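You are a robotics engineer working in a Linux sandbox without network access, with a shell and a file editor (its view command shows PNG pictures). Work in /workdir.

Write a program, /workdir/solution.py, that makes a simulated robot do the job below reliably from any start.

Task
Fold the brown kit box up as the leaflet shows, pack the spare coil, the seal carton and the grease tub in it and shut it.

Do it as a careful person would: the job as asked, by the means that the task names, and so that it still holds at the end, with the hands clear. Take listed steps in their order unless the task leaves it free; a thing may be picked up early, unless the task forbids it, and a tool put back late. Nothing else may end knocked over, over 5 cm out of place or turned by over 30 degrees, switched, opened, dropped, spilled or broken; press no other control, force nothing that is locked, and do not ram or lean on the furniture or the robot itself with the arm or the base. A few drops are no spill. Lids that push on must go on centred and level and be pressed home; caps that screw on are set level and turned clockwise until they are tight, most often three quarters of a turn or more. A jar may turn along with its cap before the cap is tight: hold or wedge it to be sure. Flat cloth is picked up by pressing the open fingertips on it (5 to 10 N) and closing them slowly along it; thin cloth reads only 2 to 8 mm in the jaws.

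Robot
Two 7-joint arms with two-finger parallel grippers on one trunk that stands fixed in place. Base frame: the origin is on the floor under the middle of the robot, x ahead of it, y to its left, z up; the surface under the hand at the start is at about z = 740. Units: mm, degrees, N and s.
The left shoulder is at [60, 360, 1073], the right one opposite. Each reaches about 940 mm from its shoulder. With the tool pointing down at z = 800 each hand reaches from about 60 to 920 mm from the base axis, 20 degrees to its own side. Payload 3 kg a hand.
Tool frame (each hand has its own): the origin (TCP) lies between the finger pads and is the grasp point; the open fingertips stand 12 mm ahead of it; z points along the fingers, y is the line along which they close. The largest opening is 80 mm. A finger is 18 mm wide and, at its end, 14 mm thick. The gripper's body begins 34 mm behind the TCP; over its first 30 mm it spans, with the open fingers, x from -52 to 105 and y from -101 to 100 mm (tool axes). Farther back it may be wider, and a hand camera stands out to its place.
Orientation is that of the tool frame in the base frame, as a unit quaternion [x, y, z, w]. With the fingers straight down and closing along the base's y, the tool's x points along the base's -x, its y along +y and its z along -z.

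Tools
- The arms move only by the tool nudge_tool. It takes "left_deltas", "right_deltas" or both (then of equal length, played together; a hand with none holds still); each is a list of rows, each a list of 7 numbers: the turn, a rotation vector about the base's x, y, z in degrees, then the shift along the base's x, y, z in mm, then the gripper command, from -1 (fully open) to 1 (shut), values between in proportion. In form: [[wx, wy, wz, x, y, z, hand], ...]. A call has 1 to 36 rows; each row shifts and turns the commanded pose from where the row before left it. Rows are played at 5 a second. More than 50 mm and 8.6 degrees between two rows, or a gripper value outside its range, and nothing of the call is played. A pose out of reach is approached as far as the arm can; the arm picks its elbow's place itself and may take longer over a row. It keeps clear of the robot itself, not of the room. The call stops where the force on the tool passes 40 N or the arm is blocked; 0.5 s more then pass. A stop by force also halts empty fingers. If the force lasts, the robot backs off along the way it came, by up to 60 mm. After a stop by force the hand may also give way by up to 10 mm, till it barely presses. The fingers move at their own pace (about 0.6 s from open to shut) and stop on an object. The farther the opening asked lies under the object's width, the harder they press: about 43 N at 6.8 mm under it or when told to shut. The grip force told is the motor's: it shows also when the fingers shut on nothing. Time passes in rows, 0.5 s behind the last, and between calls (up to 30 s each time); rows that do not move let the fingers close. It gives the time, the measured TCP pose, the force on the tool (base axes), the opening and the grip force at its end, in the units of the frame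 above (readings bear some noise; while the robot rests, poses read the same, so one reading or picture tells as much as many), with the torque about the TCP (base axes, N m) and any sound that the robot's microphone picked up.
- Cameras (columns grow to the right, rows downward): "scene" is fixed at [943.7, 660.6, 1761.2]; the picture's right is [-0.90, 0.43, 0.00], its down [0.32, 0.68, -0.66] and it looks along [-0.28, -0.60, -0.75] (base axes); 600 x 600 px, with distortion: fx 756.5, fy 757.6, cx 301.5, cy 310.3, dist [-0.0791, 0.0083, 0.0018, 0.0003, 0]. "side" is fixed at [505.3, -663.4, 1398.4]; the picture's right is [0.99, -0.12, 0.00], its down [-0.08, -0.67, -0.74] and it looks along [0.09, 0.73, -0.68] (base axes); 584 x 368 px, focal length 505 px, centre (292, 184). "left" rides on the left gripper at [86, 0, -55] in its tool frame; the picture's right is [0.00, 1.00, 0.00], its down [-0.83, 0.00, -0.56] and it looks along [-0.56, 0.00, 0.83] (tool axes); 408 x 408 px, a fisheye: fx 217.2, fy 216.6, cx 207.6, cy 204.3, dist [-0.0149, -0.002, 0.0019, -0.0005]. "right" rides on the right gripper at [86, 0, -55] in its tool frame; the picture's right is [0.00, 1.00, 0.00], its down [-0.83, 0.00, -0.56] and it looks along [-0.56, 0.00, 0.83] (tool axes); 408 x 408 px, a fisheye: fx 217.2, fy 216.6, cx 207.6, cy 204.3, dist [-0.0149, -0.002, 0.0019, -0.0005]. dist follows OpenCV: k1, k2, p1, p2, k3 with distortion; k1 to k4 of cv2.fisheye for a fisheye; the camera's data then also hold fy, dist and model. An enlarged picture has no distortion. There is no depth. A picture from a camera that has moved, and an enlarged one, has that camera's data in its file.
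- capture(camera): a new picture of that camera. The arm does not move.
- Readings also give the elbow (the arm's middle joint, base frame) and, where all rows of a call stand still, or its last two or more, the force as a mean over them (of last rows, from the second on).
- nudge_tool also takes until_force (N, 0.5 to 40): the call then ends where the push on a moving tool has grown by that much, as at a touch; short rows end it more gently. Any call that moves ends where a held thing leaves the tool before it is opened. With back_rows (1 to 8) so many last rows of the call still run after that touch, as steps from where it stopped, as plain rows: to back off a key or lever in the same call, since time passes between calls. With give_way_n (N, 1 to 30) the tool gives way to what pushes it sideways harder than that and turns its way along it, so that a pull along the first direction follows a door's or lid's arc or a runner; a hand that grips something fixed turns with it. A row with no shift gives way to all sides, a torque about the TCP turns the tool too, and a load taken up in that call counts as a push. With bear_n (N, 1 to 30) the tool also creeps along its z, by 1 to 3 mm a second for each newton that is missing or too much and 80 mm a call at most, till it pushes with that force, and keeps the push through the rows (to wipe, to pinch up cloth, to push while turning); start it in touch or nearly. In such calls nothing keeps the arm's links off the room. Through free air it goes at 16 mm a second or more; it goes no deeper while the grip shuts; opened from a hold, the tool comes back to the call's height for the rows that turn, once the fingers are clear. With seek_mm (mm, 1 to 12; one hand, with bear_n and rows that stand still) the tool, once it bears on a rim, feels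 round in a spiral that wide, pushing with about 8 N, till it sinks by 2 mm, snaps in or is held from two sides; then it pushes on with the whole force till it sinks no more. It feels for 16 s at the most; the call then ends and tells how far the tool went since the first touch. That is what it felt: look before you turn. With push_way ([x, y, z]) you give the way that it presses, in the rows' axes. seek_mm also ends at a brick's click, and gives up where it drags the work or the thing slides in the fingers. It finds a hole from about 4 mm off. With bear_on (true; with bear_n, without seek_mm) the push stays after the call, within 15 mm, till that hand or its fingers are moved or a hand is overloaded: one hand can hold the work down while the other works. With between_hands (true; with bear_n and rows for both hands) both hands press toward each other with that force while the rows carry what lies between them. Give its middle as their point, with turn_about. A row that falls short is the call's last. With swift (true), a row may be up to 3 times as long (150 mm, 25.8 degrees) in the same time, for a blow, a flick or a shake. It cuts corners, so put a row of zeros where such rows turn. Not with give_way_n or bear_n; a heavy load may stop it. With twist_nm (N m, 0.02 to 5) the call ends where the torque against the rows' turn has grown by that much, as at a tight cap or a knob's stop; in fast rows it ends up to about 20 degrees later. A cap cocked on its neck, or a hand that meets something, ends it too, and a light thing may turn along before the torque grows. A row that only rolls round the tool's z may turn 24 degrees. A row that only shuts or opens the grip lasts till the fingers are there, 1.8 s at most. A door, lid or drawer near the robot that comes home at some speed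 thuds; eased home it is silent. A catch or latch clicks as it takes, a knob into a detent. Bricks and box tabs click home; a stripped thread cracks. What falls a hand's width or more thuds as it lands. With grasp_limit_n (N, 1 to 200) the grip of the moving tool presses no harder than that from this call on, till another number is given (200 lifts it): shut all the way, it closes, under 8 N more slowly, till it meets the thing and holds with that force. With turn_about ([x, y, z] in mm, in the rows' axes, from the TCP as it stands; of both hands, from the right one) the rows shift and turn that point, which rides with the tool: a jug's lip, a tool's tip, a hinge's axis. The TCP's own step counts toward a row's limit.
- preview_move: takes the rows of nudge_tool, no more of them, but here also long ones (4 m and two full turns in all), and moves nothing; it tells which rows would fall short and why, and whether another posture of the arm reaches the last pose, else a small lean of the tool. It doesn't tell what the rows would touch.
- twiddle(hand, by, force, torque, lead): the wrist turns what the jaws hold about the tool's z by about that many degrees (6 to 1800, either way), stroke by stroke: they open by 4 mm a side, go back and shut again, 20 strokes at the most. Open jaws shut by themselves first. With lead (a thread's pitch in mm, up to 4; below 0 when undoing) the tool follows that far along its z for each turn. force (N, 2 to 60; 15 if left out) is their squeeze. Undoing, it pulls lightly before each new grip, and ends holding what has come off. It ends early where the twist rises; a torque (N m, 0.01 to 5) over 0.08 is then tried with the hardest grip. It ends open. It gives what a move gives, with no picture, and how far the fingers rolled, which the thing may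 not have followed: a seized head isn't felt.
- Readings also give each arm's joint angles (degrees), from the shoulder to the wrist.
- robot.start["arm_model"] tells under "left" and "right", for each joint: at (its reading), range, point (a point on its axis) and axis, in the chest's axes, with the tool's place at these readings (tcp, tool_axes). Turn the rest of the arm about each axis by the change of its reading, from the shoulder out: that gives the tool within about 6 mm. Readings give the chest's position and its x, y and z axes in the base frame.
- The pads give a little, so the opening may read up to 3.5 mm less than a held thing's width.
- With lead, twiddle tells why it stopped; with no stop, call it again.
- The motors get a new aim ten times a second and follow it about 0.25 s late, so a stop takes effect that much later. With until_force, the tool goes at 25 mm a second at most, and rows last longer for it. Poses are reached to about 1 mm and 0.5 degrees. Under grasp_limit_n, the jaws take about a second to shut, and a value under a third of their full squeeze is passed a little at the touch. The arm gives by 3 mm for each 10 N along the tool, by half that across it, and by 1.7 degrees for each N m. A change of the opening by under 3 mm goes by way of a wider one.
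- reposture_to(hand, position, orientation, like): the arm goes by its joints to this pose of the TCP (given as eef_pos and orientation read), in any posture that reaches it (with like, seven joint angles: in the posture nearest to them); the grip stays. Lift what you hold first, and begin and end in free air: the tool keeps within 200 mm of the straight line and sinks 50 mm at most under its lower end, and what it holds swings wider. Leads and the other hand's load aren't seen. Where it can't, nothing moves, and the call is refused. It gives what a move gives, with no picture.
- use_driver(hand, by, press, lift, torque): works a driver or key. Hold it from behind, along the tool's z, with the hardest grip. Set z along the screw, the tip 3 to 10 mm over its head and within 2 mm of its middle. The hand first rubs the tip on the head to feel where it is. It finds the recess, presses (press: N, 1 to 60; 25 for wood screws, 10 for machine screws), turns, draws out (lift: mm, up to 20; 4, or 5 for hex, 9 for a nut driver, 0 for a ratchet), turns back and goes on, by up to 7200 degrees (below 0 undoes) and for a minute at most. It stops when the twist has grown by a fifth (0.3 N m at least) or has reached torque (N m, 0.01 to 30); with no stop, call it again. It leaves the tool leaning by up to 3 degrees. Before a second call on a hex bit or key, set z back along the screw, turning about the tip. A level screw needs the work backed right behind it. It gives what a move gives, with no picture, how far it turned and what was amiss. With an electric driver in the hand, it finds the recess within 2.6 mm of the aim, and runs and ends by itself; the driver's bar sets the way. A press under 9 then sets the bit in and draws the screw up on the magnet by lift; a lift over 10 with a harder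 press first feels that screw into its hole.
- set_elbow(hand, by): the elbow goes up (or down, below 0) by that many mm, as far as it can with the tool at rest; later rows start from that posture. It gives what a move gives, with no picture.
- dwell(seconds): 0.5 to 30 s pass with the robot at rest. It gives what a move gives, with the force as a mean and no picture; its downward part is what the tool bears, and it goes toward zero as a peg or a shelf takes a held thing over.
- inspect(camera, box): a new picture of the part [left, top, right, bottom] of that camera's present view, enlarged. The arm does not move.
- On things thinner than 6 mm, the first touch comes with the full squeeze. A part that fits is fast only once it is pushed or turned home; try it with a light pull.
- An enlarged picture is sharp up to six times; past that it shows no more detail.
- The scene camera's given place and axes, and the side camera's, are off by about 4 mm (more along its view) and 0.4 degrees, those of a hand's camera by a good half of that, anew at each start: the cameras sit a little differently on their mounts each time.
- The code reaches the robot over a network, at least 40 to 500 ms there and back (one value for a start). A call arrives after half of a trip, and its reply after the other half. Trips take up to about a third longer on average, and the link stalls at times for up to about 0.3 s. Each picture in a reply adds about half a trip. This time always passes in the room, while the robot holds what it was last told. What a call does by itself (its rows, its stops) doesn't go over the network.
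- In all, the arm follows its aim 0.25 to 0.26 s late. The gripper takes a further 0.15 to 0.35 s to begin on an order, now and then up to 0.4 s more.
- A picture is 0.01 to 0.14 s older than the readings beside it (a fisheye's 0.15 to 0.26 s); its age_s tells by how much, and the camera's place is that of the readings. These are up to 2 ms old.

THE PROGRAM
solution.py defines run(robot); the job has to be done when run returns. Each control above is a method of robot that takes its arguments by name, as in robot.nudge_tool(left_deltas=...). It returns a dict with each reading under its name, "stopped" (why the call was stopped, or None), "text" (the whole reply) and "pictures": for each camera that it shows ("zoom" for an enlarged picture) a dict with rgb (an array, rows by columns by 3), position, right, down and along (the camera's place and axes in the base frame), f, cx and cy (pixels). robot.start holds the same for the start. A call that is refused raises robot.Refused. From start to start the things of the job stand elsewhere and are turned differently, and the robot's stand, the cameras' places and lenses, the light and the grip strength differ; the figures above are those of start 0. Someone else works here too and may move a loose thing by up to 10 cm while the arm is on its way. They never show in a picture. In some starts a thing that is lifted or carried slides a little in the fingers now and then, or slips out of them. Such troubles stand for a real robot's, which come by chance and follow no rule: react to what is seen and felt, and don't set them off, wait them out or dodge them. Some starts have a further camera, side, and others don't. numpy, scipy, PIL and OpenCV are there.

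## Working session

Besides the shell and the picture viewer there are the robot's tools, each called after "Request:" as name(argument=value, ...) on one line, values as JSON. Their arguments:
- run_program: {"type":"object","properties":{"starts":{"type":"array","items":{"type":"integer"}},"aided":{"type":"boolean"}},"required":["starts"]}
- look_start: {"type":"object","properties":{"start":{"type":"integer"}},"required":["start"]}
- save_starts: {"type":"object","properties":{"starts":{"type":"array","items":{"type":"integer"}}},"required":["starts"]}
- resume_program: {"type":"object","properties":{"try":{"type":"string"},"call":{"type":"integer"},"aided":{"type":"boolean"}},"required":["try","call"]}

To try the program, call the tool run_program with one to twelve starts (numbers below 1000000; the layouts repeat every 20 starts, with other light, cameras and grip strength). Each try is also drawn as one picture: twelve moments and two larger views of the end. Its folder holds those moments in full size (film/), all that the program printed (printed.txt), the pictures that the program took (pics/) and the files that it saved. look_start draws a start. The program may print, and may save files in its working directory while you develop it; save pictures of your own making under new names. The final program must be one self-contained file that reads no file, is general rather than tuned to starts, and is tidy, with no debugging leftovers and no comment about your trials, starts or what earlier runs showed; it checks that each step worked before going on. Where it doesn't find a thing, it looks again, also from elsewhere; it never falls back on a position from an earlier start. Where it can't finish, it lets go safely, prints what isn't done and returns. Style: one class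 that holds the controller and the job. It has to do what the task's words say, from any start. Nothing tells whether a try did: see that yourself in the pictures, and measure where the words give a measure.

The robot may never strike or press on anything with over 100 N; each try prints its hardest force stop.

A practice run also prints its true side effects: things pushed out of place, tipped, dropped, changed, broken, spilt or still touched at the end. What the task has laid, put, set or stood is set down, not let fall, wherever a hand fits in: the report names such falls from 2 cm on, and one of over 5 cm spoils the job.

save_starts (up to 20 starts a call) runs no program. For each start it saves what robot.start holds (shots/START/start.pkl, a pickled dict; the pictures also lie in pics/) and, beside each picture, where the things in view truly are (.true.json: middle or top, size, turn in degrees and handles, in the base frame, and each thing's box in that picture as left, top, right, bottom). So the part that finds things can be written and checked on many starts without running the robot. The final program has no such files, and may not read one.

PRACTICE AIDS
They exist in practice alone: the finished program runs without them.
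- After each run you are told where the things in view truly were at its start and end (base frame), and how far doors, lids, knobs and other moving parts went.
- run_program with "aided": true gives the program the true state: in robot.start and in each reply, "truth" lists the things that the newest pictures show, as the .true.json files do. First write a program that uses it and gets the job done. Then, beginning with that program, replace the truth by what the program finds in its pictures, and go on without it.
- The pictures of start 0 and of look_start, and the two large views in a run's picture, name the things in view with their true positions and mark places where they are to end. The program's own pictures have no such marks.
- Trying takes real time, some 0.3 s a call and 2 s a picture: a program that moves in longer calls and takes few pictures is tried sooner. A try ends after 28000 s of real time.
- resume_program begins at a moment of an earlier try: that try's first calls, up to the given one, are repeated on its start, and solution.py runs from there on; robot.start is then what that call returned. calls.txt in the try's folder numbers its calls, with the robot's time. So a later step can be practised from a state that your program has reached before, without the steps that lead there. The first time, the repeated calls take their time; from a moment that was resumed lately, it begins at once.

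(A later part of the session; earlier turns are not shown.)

Request:
run_program(starts=[460,461,463,464,465,466,469,472,474,475], aided=true)

```text
start 460: the program ran to its end; ended at 734 s after 567 calls; force stops 0; side effects: none; picture: runs/065_start460/film.png
truly, at the start (base frame, mm): brown kit box middle [551.0, -33.0, 741.0], turned -101.0 degrees; spare coil middle [527.0, 181.0, 754.0], turned 120.0 degrees; brown kit box inside top [553.0, -34.0, 743.0], turned -101.0 degrees; seal carton middle [693.0, 196.0, 753.0], turned 73.0 degrees; grease tub middle [635.0, -268.0, 754.0], turned 151.0 degrees; sprue bush middle [628.0, 407.0, 761.0], turned -90.0 degrees; locating ring middle [538.0, 402.0, 745.0], turned 90.0 degrees; lifting eye middle [688.0, 407.0, 773.0], turned -90.0 degrees; brown kit box right back ear middle [619.0, -152.0, 741.0], turned to 0.0 degrees (shut 90.0, open 0.0); brown kit box right lid wing middle [708.0, -160.0, 741.0], turned to 0.0 degrees (shut 90.0, open 0.0); guide pillar middle [628.0, 467.0, 761.0], turned -90.0 degrees; brown kit box right side middle [530.0, -134.0, 741.0], turned to 0.0 degrees (shut 90.0, open 0.0); core insert middle [538.0, 465.0, 751.0], turned -90.0 degrees; return spring middle [688.0, 467.0, 769.0], turned -90.0 degrees; spacer block middle [443.0, 457.0, 757.0], turned -90.0 degrees; brown kit box left front ear middle [481.0, 86.0, 741.0], turned to -0.0 degrees (shut 90.0, open 0.0)
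truly, at the end (base frame, mm): brown kit box middle [511.0, 1.0, 742.0], turned -89.0 degrees; spare coil middle [535.0, 211.0, 754.0], turned -180.0 degrees; brown kit box inside top [513.0, 1.0, 743.0], turned -89.0 degrees; seal carton middle [693.0, 196.0, 753.0], turned 73.0 degrees; grease tub middle [635.0, -268.0, 754.0], turned 151.0 degrees; locating ring middle [538.0, 402.0, 745.0], turned 90.0 degrees; spacer block middle [443.0, 457.0, 757.0], turned -90.0 degrees; sprue bush middle [628.0, 407.0, 761.0], turned -90.0 degrees; brown kit box left side middle [510.0, 82.0, 763.0], turned to 89.9 degrees (shut 90.0, open 0.0); brown kit box right side middle [512.0, -81.0, 763.0], turned to 89.9 degrees (shut 90.0, open 0.0); brown kit box left front ear middle [444.0, 54.0, 763.0], turned to 89.5 degrees (shut 90.0, open 0.0); brown kit box right front ear middle [446.0, -54.0, 763.0], turned to 89.5 degrees (shut 90.0, open 0.0); lifting eye middle [688.0, 407.0, 773.0], turned -90.0 degrees; guide pillar middle [628.0, 467.0, 761.0], turned -90.0 degrees; brown kit box left back ear middle [577.0, 59.0, 763.0], turned to 86.9 degrees (shut 90.0, open 0.0); brown kit box right back ear middle [579.0, -55.0, 763.0], turned to 86.8 degrees (shut 90.0, open 0.0)
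truly, parts that move: brown kit box right back ear turns from 90 (shut) to 0 (open) degrees: 0 at the start, -59.6 to 152.1 on the way, 86.8 at the end; brown kit box right lid wing turns from 90 (shut) to 0 (open) degrees: 0 at the start, 0 to 0.3 on the way, 0.3 at the end; brown kit box right side turns from 90 (shut) to 0 (open) degrees: 0 at the start, 0 to 154.8 on the way, 89.9 at the end; brown kit box left front ear turns from 90 (shut) to 0 (open) degrees: -0 at the start, -59.4 to 147.9 on the way, 89.5 at the end; brown kit box right front ear turns from 90 (shut) to 0 (open) degrees: -0 at the start, -59.6 to 148.5 on the way, 89.5 at the end; brown kit box left side turns from 90 (shut) to 0 (open) degrees: 0 at the start, 0 to 154.7 on the way, 89.9 at the end; brown kit box front wall turns from 90 (shut) to 0 (open) degrees: -0 at the start, -0.1 to 90.7 on the way, 89.3 at the end; brown kit box wall top turns from 90 (shut) to 0 (open) degrees: -0 at the start, -0.1 to 97.8 on the way, 85.7 at the end

start 461: the program ran to its end; ended at 750 s after 577 calls; force stops 0; side effects: none; picture: runs/065_start461/film.png
truly, at the start (base frame, mm): brown kit box middle [390.0, -89.0, 741.0], turned -114.0 degrees; spare coil middle [427.0, 167.0, 754.0], turned -111.0 degrees; brown kit box inside top [391.0, -90.0, 743.0], turned -114.0 degrees; seal carton middle [531.0, 97.0, 753.0], turned -155.0 degrees; grease tub middle [425.0, -312.0, 754.0], turned 148.0 degrees; brown kit box right lid wing middle [514.0, -248.0, 741.0], turned to 0.0 degrees (shut 90.0, open 0.0); lifting eye middle [588.0, 257.0, 773.0], turned -90.0 degrees; sprue bush middle [528.0, 257.0, 761.0], turned -90.0 degrees; brown kit box lid flap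 middle [624.0, -195.0, 741.0], turned to 0.0 degrees (shut 90.0, open 0.0); brown kit box right back ear middle [429.0, -220.0, 741.0], turned to 0.0 degrees (shut 90.0, open 0.0); brown kit box lid middle [550.0, -162.0, 741.0], turned to -0.0 degrees (shut 90.0, open 0.0); return spring middle [588.0, 317.0, 769.0], turned -90.0 degrees; guide pillar middle [528.0, 317.0, 761.0], turned -90.0 degrees; pin holder middle [558.0, 317.0, 754.0], turned -90.0 degrees; brown kit box back wall middle [472.0, -126.0, 741.0], turned to -0.0 degrees (shut 90.0, open 0.0); return spring middle [588.0, 377.0, 769.0], turned -90.0 degrees
truly, at the end (base frame, mm): brown kit box middle [437.0, -61.0, 742.0], turned -93.0 degrees; spare coil middle [427.0, 167.0, 754.0], turned -111.0 degrees; brown kit box inside top [439.0, -61.0, 743.0], turned -93.0 degrees; seal carton middle [535.0, 148.0, 753.0], turned 0.0 degrees; grease tub middle [425.0, -312.0, 754.0], turned 148.0 degrees; sprue bush middle [528.0, 257.0, 761.0], turned -90.0 degrees; guide pillar middle [528.0, 317.0, 761.0], turned -90.0 degrees; lifting eye middle [588.0, 257.0, 773.0], turned -90.0 degrees; core insert middle [438.0, 315.0, 751.0], turned -90.0 degrees; return spring middle [588.0, 317.0, 769.0], turned -90.0 degrees; locating ring middle [438.0, 252.0, 745.0], turned 90.0 degrees; guide pillar middle [528.0, 377.0, 761.0], turned -90.0 degrees; pin holder middle [558.0, 317.0, 754.0], turned -90.0 degrees; return spring middle [588.0, 377.0, 769.0], turned -90.0 degrees; core insert middle [438.0, 377.0, 751.0], turned -90.0 degrees; brown kit box right side middle [433.0, -143.0, 763.0], turned to 89.8 degrees (shut 90.0, open 0.0)
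truly, parts that move: brown kit box right lid wing turns from 90 (shut) to 0 (open) degrees: 0 at the start, 0 to 0.3 on the way, 0.3 at the end; brown kit box lid flap turns from 90 (shut) to 0 (open) degrees: 0 at the start, 0 to 0.1 on the way, 0.1 at the end; brown kit box right back ear turns from 90 (shut) to 0 (open) degrees: 0 at the start, -57.2 to 153.3 on the way, 87.1 at the end; brown kit box lid turns from 90 (shut) to 0 (open) degrees: -0 at the start, -0.1 to 1 on the way, 0.1 at the end; brown kit box back wall turns from 90 (shut) to 0 (open) degrees: -0 at the start, -2.4 to 2.8 on the way, -0.1 at the end; brown kit box right side turns from 90 (shut) to 0 (open) degrees: 0 at the start, 0 to 154.1 on the way, 89.8 at the end; brown kit box left back ear turns from 90 (shut) to 0 (open) degrees: 0 at the start, -57.6 to 151.8 on the way, 86.1 at the end; brown kit box left side turns from 90 (shut) to 0 (open) degrees: 0 at the start, 0 to 154.2 on the way, 89.9 at the end

start 463: the program ran to its end; ended at 841 s after 725 calls; force stops 1, the hardest at 40 N; side effects: none; picture: runs/065_start463/film.png
truly, at the start (base frame, mm): brown kit box middle [412.0, -26.0, 741.0], turned -23.0 degrees; spare coil middle [663.0, 336.0, 754.0], turned 160.0 degrees; brown kit box inside top [413.0, -24.0, 743.0], turned -23.0 degrees; seal carton middle [359.0, 291.0, 753.0], turned 37.0 degrees; grease tub middle [562.0, -177.0, 754.0], turned 168.0 degrees; brown kit box right side middle [507.0, -66.0, 741.0], turned to 0.0 degrees (shut 90.0, open 0.0); brown kit box right front ear middle [471.0, -151.0, 741.0], turned to -0.0 degrees (shut 90.0, open 0.0); sprue bush middle [528.0, 407.0, 761.0], turned -90.0 degrees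; brown kit box right back ear middle [542.0, 18.0, 741.0], turned to 0.0 degrees (shut 90.0, open 0.0); locating ring middle [438.0, 402.0, 745.0], turned 90.0 degrees; lifting eye middle [588.0, 407.0, 773.0], turned -90.0 degrees; guide pillar middle [528.0, 467.0, 761.0], turned -90.0 degrees; core insert middle [438.0, 465.0, 751.0], turned -90.0 degrees; brown kit box lid flap middle [511.0, 212.0, 741.0], turned to 0.0 degrees (shut 90.0, open 0.0); return spring middle [588.0, 467.0, 769.0], turned -90.0 degrees; spacer block middle [343.0, 457.0, 757.0], turned -90.0 degrees
truly, at the end (base frame, mm): brown kit box middle [437.0, 1.0, 741.0], turned -85.0 degrees; spare coil middle [663.0, 336.0, 754.0], turned 160.0 degrees; brown kit box inside top [439.0, 1.0, 743.0], turned -85.0 degrees; seal carton middle [359.0, 291.0, 753.0], turned 37.0 degrees; grease tub middle [563.0, -214.0, 754.0], turned 78.0 degrees; sprue bush middle [528.0, 407.0, 761.0], turned -90.0 degrees; lifting eye middle [588.0, 407.0, 773.0], turned -90.0 degrees; locating ring middle [438.0, 402.0, 745.0], turned 90.0 degrees; guide pillar middle [528.0, 467.0, 761.0], turned -90.0 degrees; brown kit box right side middle [445.0, -80.0, 763.0], turned to 90.0 degrees (shut 90.0, open 0.0); brown kit box left side middle [430.0, 82.0, 763.0], turned to 90.0 degrees (shut 90.0, open 0.0); core insert middle [438.0, 465.0, 751.0], turned -90.0 degrees; return spring middle [588.0, 467.0, 769.0], turned -90.0 degrees; brown kit box left back ear middle [500.0, 64.0, 763.0], turned to 85.1 degrees (shut 90.0, open 0.0); pin holder middle [558.0, 467.0, 754.0], turned -90.0 degrees; spacer block middle [343.0, 457.0, 757.0], turned -90.0 degrees
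truly, parts that move: brown kit box right side turns from 90 (shut) to 0 (open) degrees: 0 at the start, 0 to 156.2 on the way, 90 at the end; brown kit box right front ear turns from 90 (shut) to 0 (open) degrees: -0 at the start, -63.7 to 148.2 on the way, 89.5 at the end; brown kit box right back ear turns from 90 (shut) to 0 (open) degrees: 0 at the start, -64.1 to 151 on the way, 84.8 at the end; brown kit box lid flap turns from 90 (shut) to 0 (open) degrees: 0 at the start, 0 to 0.1 on the way, 0.1 at the end; brown kit box lid turns from 90 (shut) to 0 (open) degrees: 0 at the start, -0.1 to 0.9 on the way, -0 at the end; brown kit box left lid wing turns from 90 (shut) to 0 (open) degrees: 0 at the start, 0 to 0.4 on the way, 0.3 at the end; brown kit box inner wall turns from 90 (shut) to 0 (open) degrees: 0 at the start, 0 to 107.2 on the way, 95.3 at the end; brown kit box right lid wing turns from 90 (shut) to 0 (open) degrees: 0 at the start, 0 to 0.3 on the way, 0.3 at the end

start 464: the program ran to its end; ended at 1230 s after 850 calls; force stops 0; side effects: none; picture: runs/065_start464/film.png
truly, at the start (base frame, mm): brown kit box middle [573.0, 26.0, 741.0], turned -104.0 degrees; spare coil middle [573.0, 183.0, 754.0], turned 147.0 degrees; brown kit box inside top [575.0, 26.0, 743.0], turned -104.0 degrees; seal carton middle [719.0, 180.0, 753.0], turned -41.0 degrees; grease tub middle [629.0, -245.0, 754.0], turned 106.0 degrees; brown kit box right back ear middle [636.0, -95.0, 741.0], turned to 0.0 degrees (shut 90.0, open 0.0); brown kit box right side middle [549.0, -74.0, 741.0], turned to 0.0 degrees (shut 90.0, open 0.0); brown kit box right lid wing middle [725.0, -106.0, 741.0], turned to 0.0 degrees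 (shut 90.0, open 0.0); brown kit box left front ear middle [508.0, 149.0, 741.0], turned to -0.0 degrees (shut 90.0, open 0.0); locating ring middle [538.0, 352.0, 745.0], turned 90.0 degrees; sprue bush middle [628.0, 357.0, 761.0], turned -90.0 degrees; brown kit box right front ear middle [459.0, -52.0, 741.0], turned to -0.0 degrees (shut 90.0, open 0.0); brown kit box left side middle [598.0, 127.0, 741.0], turned to 0.0 degrees (shut 90.0, open 0.0); spacer block middle [443.0, 407.0, 757.0], turned -90.0 degrees; brown kit box back wall middle [661.0, 5.0, 741.0], turned to -0.0 degrees (shut 90.0, open 0.0); core insert middle [538.0, 415.0, 751.0], turned -90.0 degrees
truly, at the end (base frame, mm): brown kit box middle [537.0, -6.0, 741.0], turned -90.0 degrees; spare coil middle [594.0, 218.0, 754.0], turned 180.0 degrees; brown kit box inside top [539.0, -6.0, 743.0], turned -90.0 degrees; seal carton middle [704.0, 211.0, 753.0], turned 0.0 degrees; grease tub middle [629.0, -245.0, 754.0], turned 106.0 degrees; locating ring middle [538.0, 352.0, 745.0], turned 90.0 degrees; spacer block middle [443.0, 407.0, 757.0], turned -90.0 degrees; sprue bush middle [628.0, 357.0, 761.0], turned -90.0 degrees; core insert middle [538.0, 415.0, 751.0], turned -90.0 degrees; brown kit box right side middle [538.0, -88.0, 763.0], turned to 89.6 degrees (shut 90.0, open 0.0); guide pillar middle [628.0, 417.0, 761.0], turned -90.0 degrees; spacer block middle [443.0, 477.0, 757.0], turned -90.0 degrees; lifting eye middle [688.0, 357.0, 773.0], turned -90.0 degrees; brown kit box left side middle [537.0, 76.0, 763.0], turned to 89.1 degrees (shut 90.0, open 0.0); brown kit box right front ear middle [472.0, -61.0, 763.0], turned to 89.5 degrees (shut 90.0, open 0.0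); core insert middle [538.0, 477.0, 751.0], turned -90.0 degrees
truly, parts that move: brown kit box right back ear turns from 90 (shut) to 0 (open) degrees: 0 at the start, -61 to 149.2 on the way, 84.5 at the end; brown kit box right side turns from 90 (shut) to 0 (open) degrees: 0 at the start, 0 to 155.2 on the way, 89.6 at the end; brown kit box right lid wing turns from 90 (shut) to 0 (open) degrees: 0 at the start, 0 to 0.3 on the way, 0.3 at the end; brown kit box left front ear turns from 90 (shut) to 0 (open) degrees: -0 at the start, -52.3 to 151.5 on the way, 89.5 at the end; brown kit box right front ear turns from 90 (shut) to 0 (open) degrees: -0 at the start, -61 to 145.7 on the way, 89.5 at the end; brown kit box left side turns from 90 (shut) to 0 (open) degrees: 0 at the start, 0 to 152.7 on the way, 89.1 at the end; brown kit box back wall turns from 90 (shut) to 0 (open) degrees: -0 at the start, -2.5 to 2.1 on the way, -0 at the end; brown kit box inner wall turns from 90 (shut) to 0 (open) degrees: 0 at the start, -0.6 to 107.5 on the way, 92.4 at the end

start 465: the program ran to its end; ended at 1158 s after 808 calls; force stops 0; side effects: none; picture: runs/065_start465/film.png
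truly, at the start (base frame, mm): brown kit box middle [458.0, -85.0, 741.0], turned -102.0 degrees; spare coil middle [360.0, 112.0, 754.0], turned 30.0 degrees; brown kit box inside top [459.0, -85.0, 743.0], turned -102.0 degrees; seal carton middle [637.0, 60.0, 753.0], turned 18.0 degrees; grease tub middle [516.0, -310.0, 754.0], turned 111.0 degrees; lifting eye middle [588.0, 257.0, 773.0], turned -90.0 degrees; sprue bush middle [528.0, 257.0, 761.0], turned -90.0 degrees; return spring middle [588.0, 317.0, 769.0], turned -90.0 degrees; guide pillar middle [528.0, 317.0, 761.0], turned -90.0 degrees; locating ring middle [438.0, 252.0, 745.0], turned 90.0 degrees; pin holder middle [558.0, 317.0, 754.0], turned -90.0 degrees; core insert middle [438.0, 315.0, 751.0], turned -90.0 degrees; brown kit box left side middle [479.0, 16.0, 741.0], turned to 0.0 degrees (shut 90.0, open 0.0); return spring middle [588.0, 377.0, 769.0], turned -90.0 degrees; brown kit box left back ear middle [567.0, -3.0, 741.0], turned to 0.0 degrees (shut 90.0, open 0.0); guide pillar middle [528.0, 377.0, 761.0], turned -90.0 degrees
truly, at the end (base frame, mm): brown kit box middle [457.0, -67.0, 742.0], turned -90.0 degrees; spare coil middle [364.0, 153.0, 754.0], turned 180.0 degrees; brown kit box inside top [459.0, -67.0, 743.0], turned -90.0 degrees; seal carton middle [644.0, 157.0, 753.0], turned -180.0 degrees; grease tub middle [516.0, -310.0, 754.0], turned 111.0 degrees; sprue bush middle [528.0, 257.0, 761.0], turned -90.0 degrees; guide pillar middle [528.0, 317.0, 761.0], turned -90.0 degrees; lifting eye middle [588.0, 257.0, 773.0], turned -90.0 degrees; core insert middle [438.0, 315.0, 751.0], turned -90.0 degrees; return spring middle [588.0, 317.0, 769.0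], turned -90.0 degrees; locating ring middle [438.0, 252.0, 745.0], turned 90.0 degrees; guide pillar middle [528.0, 377.0, 761.0], turned -90.0 degrees; pin holder middle [558.0, 317.0, 754.0], turned -90.0 degrees; brown kit box right side middle [457.0, -148.0, 763.0], turned to 89.7 degrees (shut 90.0, open 0.0); return spring middle [588.0, 377.0, 769.0], turned -90.0 degrees; spacer block middle [343.0, 307.0, 757.0], turned -90.0 degrees
truly, parts that move: brown kit box left side turns from 90 (shut) to 0 (open) degrees: 0 at the start, 0 to 156.1 on the way, 90.6 at the end; brown kit box left back ear turns from 90 (shut) to 0 (open) degrees: 0 at the start, -63.8 to 151.4 on the way, 85.6 at the end; brown kit box right back ear turns from 90 (shut) to 0 (open) degrees: 0 at the start, -60.5 to 153.1 on the way, 86.5 at the end; brown kit box right side turns from 90 (shut) to 0 (open) degrees: 0 at the start, 0 to 155.1 on the way, 89.7 at the end; brown kit box back wall turns from 90 (shut) to 0 (open) degrees: -0 at the start, -2.3 to 2.3 on the way, -0.1 at the end; brown kit box right lid wing turns from 90 (shut) to 0 (open) degrees: 0 at the start, 0 to 0.3 on the way, 0.2 at the end; brown kit box right front ear turns from 90 (shut) to 0 (open) degrees: -0 at the start, -60.6 to 147.8 on the way, 89.5 at the end; brown kit box left front ear turns from 90 (shut) to 0 (open) degrees: -0 at the start, -63.8 to 145.6 on the way, 89.6 at the end

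start 466: the program ran to its end; ended at 830 s after 576 calls; force stops 0; side effects: none; picture: runs/065_start466/film.png
truly, at the start (base frame, mm): brown kit box middle [501.0, -19.0, 741.0], turned -81.0 degrees; spare coil middle [554.0, 274.0, 754.0], turned -129.0 degrees; brown kit box inside top [503.0, -19.0, 743.0], turned -81.0 degrees; seal carton middle [448.0, 188.0, 753.0], turned 98.0 degrees; grease tub middle [731.0, -208.0, 754.0], turned 0.0 degrees; brown kit box right back ear middle [605.0, -107.0, 741.0], turned to 0.0 degrees (shut 90.0, open 0.0); brown kit box right lid wing middle [692.0, -84.0, 741.0], turned to 0.0 degrees (shut 90.0, open 0.0); brown kit box right side middle [516.0, -121.0, 741.0], turned to 0.0 degrees (shut 90.0, open 0.0); brown kit box back wall middle [591.0, -5.0, 741.0], turned to -0.0 degrees (shut 90.0, open 0.0); brown kit box lid middle [675.0, 8.0, 741.0], turned to -0.0 degrees (shut 90.0, open 0.0); sprue bush middle [628.0, 357.0, 761.0], turned -90.0 degrees; locating ring middle [538.0, 352.0, 745.0], turned 90.0 degrees; brown kit box right front ear middle [425.0, -134.0, 741.0], turned to -0.0 degrees (shut 90.0, open 0.0); lifting eye middle [688.0, 357.0, 773.0], turned -90.0 degrees; spacer block middle [443.0, 407.0, 757.0], turned -90.0 degrees; core insert middle [538.0, 415.0, 751.0], turned -90.0 degrees
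truly, at the end (base frame, mm): brown kit box middle [503.0, -1.0, 742.0], turned -89.0 degrees; spare coil middle [554.0, 274.0, 754.0], turned -129.0 degrees; brown kit box inside top [505.0, 0.0, 743.0], turned -89.0 degrees; seal carton middle [443.0, 214.0, 753.0], turned 180.0 degrees; grease tub middle [731.0, -208.0, 754.0], turned 0.0 degrees; locating ring middle [538.0, 352.0, 745.0], turned 90.0 degrees; spacer block middle [443.0, 407.0, 757.0], turned -90.0 degrees; sprue bush middle [628.0, 357.0, 761.0], turned -90.0 degrees; core insert middle [538.0, 415.0, 751.0], turned -90.0 degrees; brown kit box right side middle [505.0, -82.0, 763.0], turned to 90.1 degrees (shut 90.0, open 0.0); brown kit box left side middle [501.0, 81.0, 763.0], turned to 90.8 degrees (shut 90.0, open 0.0); guide pillar middle [628.0, 417.0, 761.0], turned -90.0 degrees; spacer block middle [443.0, 477.0, 757.0], turned -90.0 degrees; lifting eye middle [688.0, 357.0, 773.0], turned -90.0 degrees; core insert middle [538.0, 477.0, 751.0], turned -90.0 degrees; brown kit box right front ear middle [438.0, -56.0, 763.0], turned to 89.5 degrees (shut 90.0, open 0.0)
truly, parts that move: brown kit box right back ear turns from 90 (shut) to 0 (open) degrees: 0 at the start, -64.3 to 149.6 on the way, 86.4 at the end; brown kit box right lid wing turns from 90 (shut) to 0 (open) degrees: 0 at the start, 0 to 0.3 on the way, 0.3 at the end; brown kit box right side turns from 90 (shut) to 0 (open) degrees: 0 at the start, 0 to 156.2 on the way, 90.1 at the end; brown kit box back wall turns from 90 (shut) to 0 (open) degrees: -0 at the start, -3 to 3.9 on the way, -0 at the end; brown kit box lid turns from 90 (shut) to 0 (open) degrees: -0 at the start, -0.1 to 1.1 on the way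, 0 at the end; brown kit box right front ear turns from 90 (shut) to 0 (open) degrees: -0 at the start, -64 to 148.3 on the way, 89.5 at the end; brown kit box left side turns from 90 (shut) to 0 (open) degrees: 0 at the start, 0 to 155.1 on the way, 90.8 at the end; brown kit box left back ear turns from 90 (shut) to 0 (open) degrees: 0 at the start, -60.7 to 151.9 on the way, 84 at the end

start 469: the program ran to its end; ended at 1072 s after 714 calls; force stops 0; side effects: none; picture: runs/065_start469/film.png
truly, at the start (base frame, mm): brown kit box middle [448.0, -30.0, 741.0], turned -119.0 degrees; spare coil middle [700.0, 80.0, 754.0], turned -46.0 degrees; brown kit box inside top [450.0, -31.0, 743.0], turned -119.0 degrees; seal carton middle [676.0, 196.0, 753.0], turned 65.0 degrees; grease tub middle [482.0, -263.0, 754.0], turned 146.0 degrees; lifting eye middle [638.0, 357.0, 773.0], turned -90.0 degrees; sprue bush middle [578.0, 357.0, 761.0], turned -90.0 degrees; return spring middle [638.0, 417.0, 769.0], turned -90.0 degrees; guide pillar middle [578.0, 417.0, 761.0], turned -90.0 degrees; pin holder middle [608.0, 417.0, 754.0], turned -90.0 degrees; brown kit box right lid wing middle [561.0, -197.0, 741.0], turned to 0.0 degrees (shut 90.0, open 0.0); locating ring middle [488.0, 352.0, 745.0], turned 90.0 degrees; brown kit box right back ear middle [478.0, -163.0, 741.0], turned to 0.0 degrees (shut 90.0, open 0.0); return spring middle [638.0, 477.0, 769.0], turned -90.0 degrees; core insert middle [488.0, 415.0, 751.0], turned -90.0 degrees; guide pillar middle [578.0, 477.0, 761.0], turned -90.0 degrees
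truly, at the end (base frame, mm): brown kit box middle [462.0, 6.0, 741.0], turned -94.0 degrees; spare coil middle [557.0, 218.0, 754.0], turned -1.0 degrees; brown kit box inside top [464.0, 6.0, 743.0], turned -94.0 degrees; seal carton middle [676.0, 196.0, 753.0], turned 65.0 degrees; grease tub middle [482.0, -263.0, 754.0], turned 146.0 degrees; locating ring middle [488.0, 352.0, 745.0], turned 90.0 degrees; sprue bush middle [578.0, 357.0, 761.0], turned -90.0 degrees; core insert middle [488.0, 415.0, 751.0], turned -90.0 degrees; lifting eye middle [638.0, 357.0, 773.0], turned -90.0 degrees; spacer block middle [393.0, 407.0, 757.0], turned -90.0 degrees; guide pillar middle [578.0, 417.0, 761.0], turned -90.0 degrees; brown kit box left side middle [468.0, 87.0, 763.0], turned to 91.7 degrees (shut 90.0, open 0.0); return spring middle [638.0, 417.0, 769.0], turned -90.0 degrees; pin holder middle [608.0, 417.0, 754.0], turned -90.0 degrees; brown kit box right side middle [457.0, -75.0, 763.0], turned to 91.5 degrees (shut 90.0, open 0.0); core insert middle [488.0, 477.0, 751.0], turned -90.0 degrees
truly, parts that move: brown kit box right lid wing turns from 90 (shut) to 0 (open) degrees: 0 at the start, 0 to 0.4 on the way, 0.3 at the end; brown kit box right back ear turns from 90 (shut) to 0 (open) degrees: 0 at the start, -65.2 to 154.7 on the way, 89.1 at the end; brown kit box left front ear turns from 90 (shut) to 0 (open) degrees: -0 at the start, -65.2 to 148 on the way, 89.6 at the end; brown kit box right side turns from 90 (shut) to 0 (open) degrees: 0 at the start, 0 to 156.5 on the way, 91.5 at the end; brown kit box back wall turns from 90 (shut) to 0 (open) degrees: -0 at the start, -2.9 to 3.7 on the way, -0 at the end; brown kit box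 left side turns from 90 (shut) to 0 (open) degrees: 0 at the start, 0 to 156.5 on the way, 91.7 at the end; brown kit box lid turns from 90 (shut) to 0 (open) degrees: -0 at the start, -0.1 to 1.2 on the way, -0 at the end; brown kit box lid flap turns from 90 (shut) to 0 (open) degrees: 0 at the start, 0 to 0.2 on the way, 0.1 at the end

start 472: the program ran to its end; ended at 878 s after 624 calls; force stops 0; side effects: none; picture: runs/065_start472/film.png
truly, at the start (base frame, mm): brown kit box middle [478.0, 80.0, 741.0], turned -84.0 degrees; spare coil middle [373.0, 263.0, 754.0], turned -15.0 degrees; brown kit box inside top [480.0, 80.0, 743.0], turned -84.0 degrees; seal carton middle [573.0, 278.0, 753.0], turned -39.0 degrees; grease tub middle [412.0, -257.0, 754.0], turned -128.0 degrees; brown kit box right back ear middle [578.0, -13.0, 741.0], turned to 0.0 degrees (shut 90.0, open 0.0); sprue bush middle [528.0, 357.0, 761.0], turned -90.0 degrees; brown kit box right side middle [488.0, -22.0, 741.0], turned to 0.0 degrees (shut 90.0, open 0.0); locating ring middle [438.0, 352.0, 745.0], turned 90.0 degrees; guide pillar middle [528.0, 417.0, 761.0], turned -90.0 degrees; core insert middle [438.0, 415.0, 751.0], turned -90.0 degrees; lifting eye middle [588.0, 357.0, 773.0], turned -90.0 degrees; spacer block middle [343.0, 407.0, 757.0], turned -90.0 degrees; brown kit box right lid wing middle [665.0, 6.0, 741.0], turned to 0.0 degrees (shut 90.0, open 0.0); return spring middle [588.0, 417.0, 769.0], turned -90.0 degrees; guide pillar middle [528.0, 477.0, 761.0], turned -90.0 degrees
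truly, at the end (base frame, mm): brown kit box middle [435.0, -7.0, 742.0], turned -88.0 degrees; spare coil middle [373.0, 263.0, 754.0], turned -15.0 degrees; brown kit box inside top [437.0, -7.0, 743.0], turned -88.0 degrees; seal carton middle [573.0, 278.0, 753.0], turned -39.0 degrees; grease tub middle [412.0, -257.0, 754.0], turned -128.0 degrees; sprue bush middle [528.0, 357.0, 761.0], turned -90.0 degrees; lifting eye middle [588.0, 357.0, 773.0], turned -90.0 degrees; locating ring middle [438.0, 352.0, 745.0], turned 90.0 degrees; guide pillar middle [528.0, 417.0, 761.0], turned -90.0 degrees; core insert middle [438.0, 415.0, 751.0], turned -90.0 degrees; return spring middle [588.0, 417.0, 769.0], turned -90.0 degrees; pin holder middle [558.0, 417.0, 754.0], turned -90.0 degrees; spacer block middle [343.0, 407.0, 757.0], turned -90.0 degrees; brown kit box right side middle [438.0, -88.0, 763.0], turned to 89.9 degrees (shut 90.0, open 0.0); guide pillar middle [528.0, 477.0, 761.0], turned -90.0 degrees; brown kit box left side middle [432.0, 74.0, 763.0], turned to 91.5 degrees (shut 90.0, open 0.0)
truly, parts that move: brown kit box right back ear turns from 90 (shut) to 0 (open) degrees: 0 at the start, -58.6 to 151.5 on the way, 86.4 at the end; brown kit box right side turns from 90 (shut) to 0 (open) degrees: 0 at the start, 0 to 154.5 on the way, 89.9 at the end; brown kit box right lid wing turns from 90 (shut) to 0 (open) degrees: 0 at the start, 0 to 0.4 on the way, 0.4 at the end; brown kit box left side turns from 90 (shut) to 0 (open) degrees: 0 at the start, 0 to 156.6 on the way, 91.5 at the end; brown kit box left back ear turns from 90 (shut) to 0 (open) degrees: 0 at the start, -65.7 to 150.5 on the way, 84.9 at the end; brown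 kit box left front ear turns from 90 (shut) to 0 (open) degrees: -0 at the start, -63.6 to 148.5 on the way, 89.6 at the end; brown kit box back wall turns from 90 (shut) to 0 (open) degrees: -0 at the start, -2.2 to 2.4 on the way, -0 at the end; brown kit box front wall turns from 90 (shut) to 0 (open) degrees: -0 at the start, -0.1 to 90.6 on the way, 89.3 at the end

start 474: the program ran to its end; ended at 940 s after 698 calls; force stops 0; side effects: none; picture: runs/065_start474/film.png
truly, at the start (base frame, mm): brown kit box middle [589.0, 61.0, 741.0], turned -110.0 degrees; spare coil middle [456.0, 232.0, 754.0], turned -113.0 degrees; brown kit box inside top [591.0, 60.0, 743.0], turned -110.0 degrees; seal carton middle [533.0, 322.0, 753.0], turned -36.0 degrees; grease tub middle [526.0, -262.0, 754.0], turned 34.0 degrees; brown kit box right side middle [553.0, -36.0, 741.0], turned to 0.0 degrees (shut 90.0, open 0.0); brown kit box right front ear middle [466.0, -4.0, 741.0], turned to -0.0 degrees (shut 90.0, open 0.0); sprue bush middle [628.0, 407.0, 761.0], turned -90.0 degrees; lifting eye middle [688.0, 407.0, 773.0], turned -90.0 degrees; brown kit box right back ear middle [638.0, -67.0, 741.0], turned to 0.0 degrees (shut 90.0, open 0.0); locating ring middle [538.0, 402.0, 745.0], turned 90.0 degrees; guide pillar middle [628.0, 467.0, 761.0], turned -90.0 degrees; return spring middle [688.0, 467.0, 769.0], turned -90.0 degrees; core insert middle [538.0, 465.0, 751.0], turned -90.0 degrees; brown kit box left front ear middle [538.0, 189.0, 741.0], turned to -0.0 degrees (shut 90.0, open 0.0); pin holder middle [658.0, 467.0, 754.0], turned -90.0 degrees
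truly, at the end (base frame, mm): brown kit box middle [507.0, -6.0, 741.0], turned -88.0 degrees; spare coil middle [417.0, 322.0, 754.0], turned -114.0 degrees; brown kit box inside top [509.0, -6.0, 743.0], turned -88.0 degrees; seal carton middle [533.0, 322.0, 753.0], turned -36.0 degrees; grease tub middle [526.0, -262.0, 754.0], turned 34.0 degrees; locating ring middle [538.0, 402.0, 745.0], turned 90.0 degrees; spacer block middle [443.0, 457.0, 757.0], turned -90.0 degrees; sprue bush middle [628.0, 407.0, 761.0], turned -90.0 degrees; brown kit box right side middle [510.0, -87.0, 763.0], turned to 91.3 degrees (shut 90.0, open 0.0); brown kit box left side middle [504.0, 75.0, 763.0], turned to 91.6 degrees (shut 90.0, open 0.0); core insert middle [538.0, 465.0, 751.0], turned -90.0 degrees; brown kit box right front ear middle [443.0, -62.0, 762.0], turned to 89.6 degrees (shut 90.0, open 0.0); lifting eye middle [688.0, 407.0, 773.0], turned -90.0 degrees; brown kit box left front ear middle [439.0, 45.0, 762.0], turned to 89.6 degrees (shut 90.0, open 0.0); brown kit box right back ear middle [576.0, -60.0, 762.0], turned to 86.8 degrees (shut 90.0, open 0.0); guide pillar middle [628.0, 467.0, 761.0], turned -90.0 degrees
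truly, parts that move: brown kit box right side turns from 90 (shut) to 0 (open) degrees: 0 at the start, -0.1 to 156.2 on the way, 91.3 at the end; brown kit box right front ear turns from 90 (shut) to 0 (open) degrees: -0 at the start, -62.7 to 147.2 on the way, 89.6 at the end; brown kit box right back ear turns from 90 (shut) to 0 (open) degrees: 0 at the start, -64.3 to 152.5 on the way, 86.8 at the end; brown kit box left front ear turns from 90 (shut) to 0 (open) degrees: -0 at the start, -63 to 152.5 on the way, 89.6 at the end; brown kit box inner wall turns from 90 (shut) to 0 (open) degrees: 0 at the start, -1.5 to 109.9 on the way, 96.4 at the end; brown kit box wall top turns from 90 (shut) to 0 (open) degrees: -0 at the start, -0.3 to 98 on the way, 82.6 at the end; brown kit box front wall turns from 90 (shut) to 0 (open) degrees: -0 at the start, -0.1 to 90.7 on the way, 89.4 at the end; brown kit box left side turns from 90 (shut) to 0 (open) degrees: 0 at the start, 0 to 156.1 on the way, 91.6 at the end

start 475: the program ran to its end; ended at 1010 s after 728 calls; force stops 0; side effects: none; picture: runs/065_start475/film.png
truly, at the start (base frame, mm): brown kit box middle [464.0, -97.0, 741.0], turned -78.0 degrees; spare coil middle [431.0, 193.0, 754.0], turned 3.0 degrees; brown kit box inside top [466.0, -96.0, 743.0], turned -78.0 degrees; seal carton middle [602.0, 189.0, 753.0], turned 127.0 degrees; grease tub middle [601.0, -243.0, 754.0], turned 30.0 degrees; lifting eye middle [638.0, 307.0, 773.0], turned -90.0 degrees; sprue bush middle [578.0, 307.0, 761.0], turned -90.0 degrees; return spring middle [638.0, 367.0, 769.0], turned -90.0 degrees; brown kit box left lid wing middle [620.0, 32.0, 741.0], turned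 to 0.0 degrees (shut 90.0, open 0.0); brown kit box right back ear middle [573.0, -178.0, 741.0], turned to 0.0 degrees (shut 90.0, open 0.0); guide pillar middle [578.0, 367.0, 761.0], turned -90.0 degrees; locating ring middle [488.0, 302.0, 745.0], turned 90.0 degrees; brown kit box left back ear middle [531.0, 23.0, 741.0], turned to 0.0 degrees (shut 90.0, open 0.0); pin holder middle [608.0, 367.0, 754.0], turned -90.0 degrees; brown kit box right lid wing middle [658.0, -150.0, 741.0], turned to 0.0 degrees (shut 90.0, open 0.0); brown kit box right side middle [485.0, -197.0, 741.0], turned to 0.0 degrees (shut 90.0, open 0.0)
truly, at the end (base frame, mm): brown kit box middle [440.0, -7.0, 742.0], turned -85.0 degrees; spare coil middle [425.0, 199.0, 754.0], turned -178.0 degrees; brown kit box inside top [441.0, -7.0, 743.0], turned -85.0 degrees; seal carton middle [576.0, 208.0, 753.0], turned -90.0 degrees; grease tub middle [601.0, -243.0, 754.0], turned 30.0 degrees; sprue bush middle [578.0, 307.0, 761.0], turned -90.0 degrees; locating ring middle [488.0, 302.0, 745.0], turned 90.0 degrees; core insert middle [488.0, 365.0, 751.0], turned -90.0 degrees; spacer block middle [393.0, 357.0, 757.0], turned -90.0 degrees; guide pillar middle [578.0, 367.0, 761.0], turned -90.0 degrees; lifting eye middle [638.0, 307.0, 773.0], turned -90.0 degrees; core insert middle [488.0, 427.0, 751.0], turned -90.0 degrees; return spring middle [638.0, 367.0, 769.0], turned -90.0 degrees; pin holder middle [608.0, 367.0, 754.0], turned -90.0 degrees; spacer block middle [393.0, 427.0, 757.0], turned -90.0 degrees; guide pillar middle [578.0, 427.0, 761.0], turned -90.0 degrees
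truly, parts that move: brown kit box left lid wing turns from 90 (shut) to 0 (open) degrees: 0 at the start, 0 to 0.5 on the way, 0.4 at the end; brown kit box right back ear turns from 90 (shut) to 0 (open) degrees: 0 at the start, -61.2 to 154.3 on the way, 88.2 at the end; brown kit box left back ear turns from 90 (shut) to 0 (open) degrees: 0 at the start, -60.2 to 153.1 on the way, 84.4 at the end; brown kit box right lid wing turns from 90 (shut) to 0 (open) degrees: 0 at the start, 0 to 0.3 on the way, 0.3 at the end; brown kit box right side turns from 90 (shut) to 0 (open) degrees: 0 at the start, 0 to 155.3 on the way, 90.6 at the end; brown kit box right front ear turns from 90 (shut) to 0 (open) degrees: -0 at the start, -61.2 to 146.7 on the way, 89.6 at the end; brown kit box front wall turns from 90 (shut) to 0 (open) degrees: -0 at the start, -0.1 to 90.6 on the way, 89.3 at the end; brown kit box back wall turns from 90 (shut) to 0 (open) degrees: -0 at the start, -3.1 to 1.6 on the way, -0.1 at the end
```

```bash
cd /workdir/runs && for d in 460 461 463 464 465 466; do echo "=== $d"; awk '/## lock the front wall/{p=1} /## fold the back wall/{p=0} p' 065_start$d/log.txt | grep " F[0-9]\| open\| again\|heard\|n2 " | sed 's/| | d.*//; s/| d.*heard/ heard/; s/^[0-9]* *//' | cut -c1-70 | tr '\n' ';'; echo; done;  for d in 469 472 474 475; do echo "=== $d"; awk '/stall/{p=1} /## fold the back wall/{p=0} p' 065_start$d/log.txt | grep -v "^reset\|square_sides" | cut -c1-120 | head -34; done
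```

```text
=== 460
F11 z10 w=18.6 g=9 z=12 ;F11 wig w=16.4 g=11 z=13 ;F11 z5 w=18.7 g=7 z=5 ;F14 z10 w=9.0 g=27 z=10 ;open w=18.0 g=0 z=10 ;again w=8.9 g=43 z=10 ;press_front:991 ;v21 n2 1.00 d0,0,0 fw=90/89 wt=92/86 iw=90/93 lfe=93/90 rfe=93/90;
=== 461
F11 z10 w=20.9 g=11 z=10 ;F11 z10 w=21.4 g=6 z=10 ;F11 z5 w=22.4 g=7 z=5 ;F11 wig w=20.0 g=9 z=5 ;F14 z10 w=11.0 g=15 z=9 ;F14 z10 w=9.4 g=17 z=10 ;open w=18.2 g=0 z=10 ;again w=9.2 g=39 z=10 ;press_front:991 ;v21 n2 1.00 d0,2,0 fw=91/89 wt=92/86 iw=90/93 lfe=93/90 rfe=93/90;
=== 463
F11 z10 w=21.7 g=9 z=11 ;F11 z10 w=21.9 g=9 z=11 ;F11 z5 w=22.8 g=9 z=5 ;F11 wig w=20.2 g=10 z=5 ;F14 z10 w=13.6 g=11 z=10 ;F14 z10 w=9.2 g=26 z=9 ;open w=17.7 g=0 z=9 ;again w=9.2 g=42 z=9 ;press_front:991 | wt=80  heard: click, click;v24 n2 1.00 d0,0,-0 fw=90/89 wt=92/84 iw=90/95 lfe=81/90 rfe=93/90;
=== 464
F11 z10 w=22.4 g=10 z=10 ;F11 wig w=20.7 g=11 z=11 ;F11 z5 w=19.5 g=9 z=5 ;F14 z10 w=25.8 g=13 z=9 ;F14 wig w=25.5 g=14 z=9 ;F14 z5 w=24.5 g=14 z=4 ;F17 z10 w=27.7 g=13 z=10 ;F17 wig w=27.0 g=14 z=10 ;F17 z5 w=25.2 g=14 z=5 ;F20 z10 w=27.2 g=18 z=10 ;F20 wig w=26.6 g=17 z=10 ;F20 z5 w=25.1 g=18 z=7 ;F23 z10 w=26.2 g=23 z=10 ;F23 wig w=25.8 g=22 z=10 ;F23 z5 w=24.3 g=24 z=6 ;F26 z10 w=26.4 g=22 z=11 ;F26 wig w=25.8 g=22 z=11 ;F26 z5 w=24.2 g=23 z=5 ;F30 z10 w=25.0 g=22 z=8 ;F30 wig w=24.6 g=21 z=8 ;F30 z5 w=24.5 g=23 z=6 ;F200 z10 w=26.7 g=22 z=11 ;F200 wig w=26.5 g=21 z=11 ;F200 z5 w=25.0 g=22 z=6 ;v25 n2 0.99 d-0,-1,-0 fw=45/45 wt=53/57 iw=50/47 lfe=93/86 rfe=84/86;?v v27 n2 0.98 d-1,-0,-0 fw=49/45 wt=38/57 iw=64/47 lfe=84/85 rfe=84/8;press_front:991 ;v29 n2 1.00 d-1,-1,-0 fw=88/89 wt=91/87 iw=90/92 lfe=93/90 rfe=93/90;
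=== 465
F11 z10 w=22.7 g=11 z=12 ;F11 z10 w=23.2 g=11 z=11 ;F11 z5 w=25.6 g=6 z=5 ;F11 wig w=19.2 g=11 z=5 ;F14 z10 w=26.4 g=13 z=10 ;F14 z10 w=27.5 g=11 z=10 ;F14 z5 w=25.1 g=12 z=5 ;F14 wig w=24.4 g=13 z=4 ;F17 z10 w=26.8 g=16 z=10 ;F17 z10 w=28.1 g=13 z=11 ;F17 z5 w=25.1 g=14 z=5 ;F17 wig w=24.2 g=13 z=5 ;F20 z10 w=26.6 g=20 z=11 ;F20 z10 w=26.3 g=20 z=10 ;F20 z5 w=24.3 g=20 z=5 ;F20 wig w=23.5 g=18 z=5 ;F23 z10 w=26.1 g=20 z=10 ;F23 z10 w=26.8 g=20 z=11 ;F23 z5 w=25.1 g=20 z=6 ;F23 wig w=24.1 g=18 z=6 ;F26 z10 w=26.5 g=20 z=10 ;F26 z10 w=26.3 g=20 z=10 ;F26 z5 w=24.8 g=19 z=6 ;F26 wig w=24.1 g=21 z=5 ;F30 z10 w=26.1 g=20 z=10 ;F30 z10 w=26.5 g=19 z=10 ;F30 z5 w=24.5 g=19 z=5 ;F30 wig w=23.4 g=18 z=5 ;F200 z10 w=25.8 g=20 z=9 ;F200 z10 w=26.2 g=20 z=10 ;F200 z5 w=24.8 g=20 z=6 ;F200 wig w=23.7 g=18 z=5 ;?v v25 n2 0.99 d1,0,-0 fw=44/46 wt=78/55 iw=22/46 lfe=87/86 rfe=87/86;press_front:991 | iw=100 wt=80  heard: click, click;v27 n2 1.00 d-0,0,0 fw=90/89 wt=92/87 iw=90/92 lfe=93/90 rfe=93/90;
=== 466
F11 z10 w=22.8 g=10 z=11 ;F11 wig w=22.5 g=10 z=12 ;F11 z5 w=25.5 g=9 z=5 ;F14 z10 w=9.3 g=14 z=10 ;open w=18.2 g=0 z=10 ;again w=9.2 g=29 z=10 ;press_front:991 ;v21 n2 1.00 d-1,-1,-0 fw=90/89 wt=92/88 iw=90/91 lfe=93/90 rfe=93/90;
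=== 469
890   stall w=23.0 g=10 z=11 | | d-4,0,0 L-1,-0,3
894 lock_front:978 | fw=62 iw=38 wt=66 | d-10,-0,0 
894 !! INJECTED w=80.0,78.2 | | d-10,-0,0 
896 release:422 | fw=50 wt=57 | d-8,1,-1 
908 ?v v25 n2 0.97 d0,0,-0 fw=51/50 wt=74/57 iw=16/35 lfe=87/87 rfe=87/88
908 ## lock the front wall AGAIN @459,4,-4 sw-0,-0 | | d0,0,-0 
942    v26 n1 0.87 d1,0,0
962 reroll_front:943 | fw=89 | d1,0,0 L-3,1,-0 R-5,-2,20
967 reroll_front:944 | fw=51 | d0,1,0 R-3,-2,20
976 reroll_front:945 | fw=86 | d0,1,0 L-3,0,0 R-3,-2,19
980 reroll_front:946 | wt=71 | d0,1,0 R-2,-1,20
985 lock_front:972 | iw=65 wt=88 | d0,1,0 L3,0,-0 R-3,-2,19
988 lock_front:974 | iw=53 | d-10,1,0 
996 squeeze_front:951 | wt=93 | d-9,-0,0 L-2,-0,2
998 squeeze_front:952 | iw=70 | d-4,0,0 
1003 squeeze_front:953 | fw=90 iw=108 wt=72 | d2,-1,0 L0,1,3
1011 press_front:991 | iw=105 wt=75 | d2,-1,0 L-0,3,17
1013 press_front:991 | iw=100 wt=81 | d2,-1,0 L-1,4,21 heard: click, click
1042 press_front:996 | iw=96 wt=85 | d2,-1,0 L1,-1,8 R-2,-3,17
1046 press_front:996 | iw=92 wt=89 | d3,1,0 L3,-2,6 R-5,-4,27
1061    v27 n2 0.97 d-1,0,0 fw=91/89 wt=92/88 iw=90/91 lfe=93/90 rfe=93/90
=== 472
704   stall w=20.0 g=8 z=11 | | d-2,0,0 
708 lock_front:978 | fw=58 iw=46 wt=62 | d-8,1,0 
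708 !! INJECTED w=80.0,77.7 | | d-8,1,0 
710 release:422 | fw=50 wt=57 | d-7,1,0 
722 ?v v18 n2 1.00 d-1,1,-0 fw=48/50 wt=73/57 iw=28/43 lfe=93/87 rfe=87/87
722 ## lock the front wall AGAIN @432,-8,2 sw-1,-1 | | d-1,1,-0 
754    v19 n1 0.88 d0,0,0
762 reroll_front:942 | iw=43 | d0,0,0 R-6,-3,22
773 reroll_front:943 | fw=85 | d0,1,0 L-4,-0,1 R-3,-2,20
778 reroll_front:944 | fw=50 | d0,1,0 R-3,-2,20
786 reroll_front:945 | fw=87 | d0,1,0 L-3,2,1 R-2,-2,19
790 reroll_front:946 | iw=47 wt=66 | d0,1,0 R-3,-2,20
794 lock_front:972 | iw=74 wt=81 | d1,1,0 L2,2,1 R-1,-2,19
797 lock_front:974 | iw=62 | d-8,1,0 
805 squeeze_front:951 | wt=84 | d-9,1,0 L-1,-1,2
808 squeeze_front:952 | iw=99 wt=72 | d-1,1,0 
812 squeeze_front:953 | fw=90 iw=109 | d2,0,0 
822 press_front:991 | iw=106 | d2,0,0 L-2,2,20
824 press_front:991 | iw=100 wt=80 | d2,-1,0 L-2,3,26 heard: click, click
851 press_front:996 | iw=98 wt=83 | d2,0,0 L2,-1,8 R-4,-0,23
869    v20 n2 1.00 d-1,0,-0 fw=89/89 wt=91/84 iw=90/95 lfe=81/90 rfe=93/90
=== 474
770   stall w=16.8 g=9 z=11 | | d-3,-2,-0 
771 squeeze_front:1492 | iw=93 wt=77 | d-1,-1,-0 
773 lock_front:978 | fw=52 iw=53 wt=57 | d-2,-2,-0 
773 !! INJECTED w=79.5,77.8 | | d-2,-2,-0 
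787 ?v v23 n2 0.99 d1,0,-0 fw=53/51 wt=71/57 iw=39/52 lfe=93/88 rfe=90/87
787 ## lock the front wall AGAIN @500,-7,2 sw1,-1 | | d1,0,-0 
819    v24 n1 0.87 d1,0,0
837 reroll_front:943 | fw=84 | d2,0,0 R-3,-3,20
841 reroll_front:944 | fw=51 | d2,0,0 R-2,-2,20
849 reroll_front:945 | fw=86 | d2,0,0 R-2,-3,20
853 reroll_front:946 | wt=61 | d2,0,0 R-2,-1,20
856 lock_front:972 | iw=83 wt=72 | d2,1,0 L3,-1,1 R-2,-3,19
859 lock_front:974 | iw=71 | d-6,-0,0 
866 squeeze_front:951 | wt=76 | d-6,-0,0 
870 squeeze_front:952 | fw=88 iw=85 wt=81 | d-0,-1,0 
874 squeeze_front:953 | iw=110 wt=70 | d5,-1,0 
886 press_front:991 | iw=101 wt=79 | d5,0,0 L-2,5,20
888 press_front:991 | | d5,-1,0 L-2,7,24 heard: click, click
890 press_front:992 | iw=98 wt=82 | d4,-1,0 L-1,2,14
932    v25 n2 1.00 d0,1,-0 fw=92/89 wt=92/83 iw=90/96 lfe=82/90 rfe=93/90
=== 475
845   stall w=19.6 g=13 z=12 | | d-3,0,-0 
846 squeeze_front:1492 | iw=80 wt=83 | d-3,0,-0 L-1,0,3
848 lock_front:978 | fw=56 iw=47 wt=60 | d-4,0,-0 
848 !! INJECTED w=80.0,77.8 | | d-4,0,-0 
850 release:422 | fw=52 wt=57 | d-4,0,-0 
861    v27 n2 1.00 d1,0,-0 fw=50/52 wt=67/57 iw=37/46 lfe=93/87 rfe=87/87
861 ## lock the front wall AGAIN @437,-7,5 sw-1,0 | | d1,0,-0 
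892    v28 n1 0.87 d1,0,0
910 reroll_front:943 | fw=87 | d2,0,-1 R-4,-1,20
915 reroll_front:944 | fw=52 | d2,0,-1 R-4,-1,20
923 reroll_front:945 | fw=86 | d2,0,-1 R-4,-1,19
927 reroll_front:946 | iw=50 wt=66 | d2,0,-1 R-3,-1,20
930 lock_front:972 | iw=77 wt=79 | d2,0,-1 L3,-1,1 R-3,-0,19
933 lock_front:974 | iw=64 | d-7,-0,0 
943 squeeze_front:952 | iw=85 | d-3,-0,0 
947 squeeze_front:953 | fw=90 iw=109 wt=71 | d2,-1,-1 
957 press_front:991 | iw=100 wt=80 | d2,-1,-1 L-2,4,18 heard: click, click
981 press_front:996 | iw=97 wt=84 | d2,-1,-1 L-0,1,6 R-1,-0,19
985 press_front:996 | iw=94 wt=87 | d2,-1,0 L3,0,4 R-3,0,28
1000    v29 n2 1.00 d0,0,-1 fw=89/89 wt=92/86 iw=90/92 lfe=81/90 rfe=93/90
```

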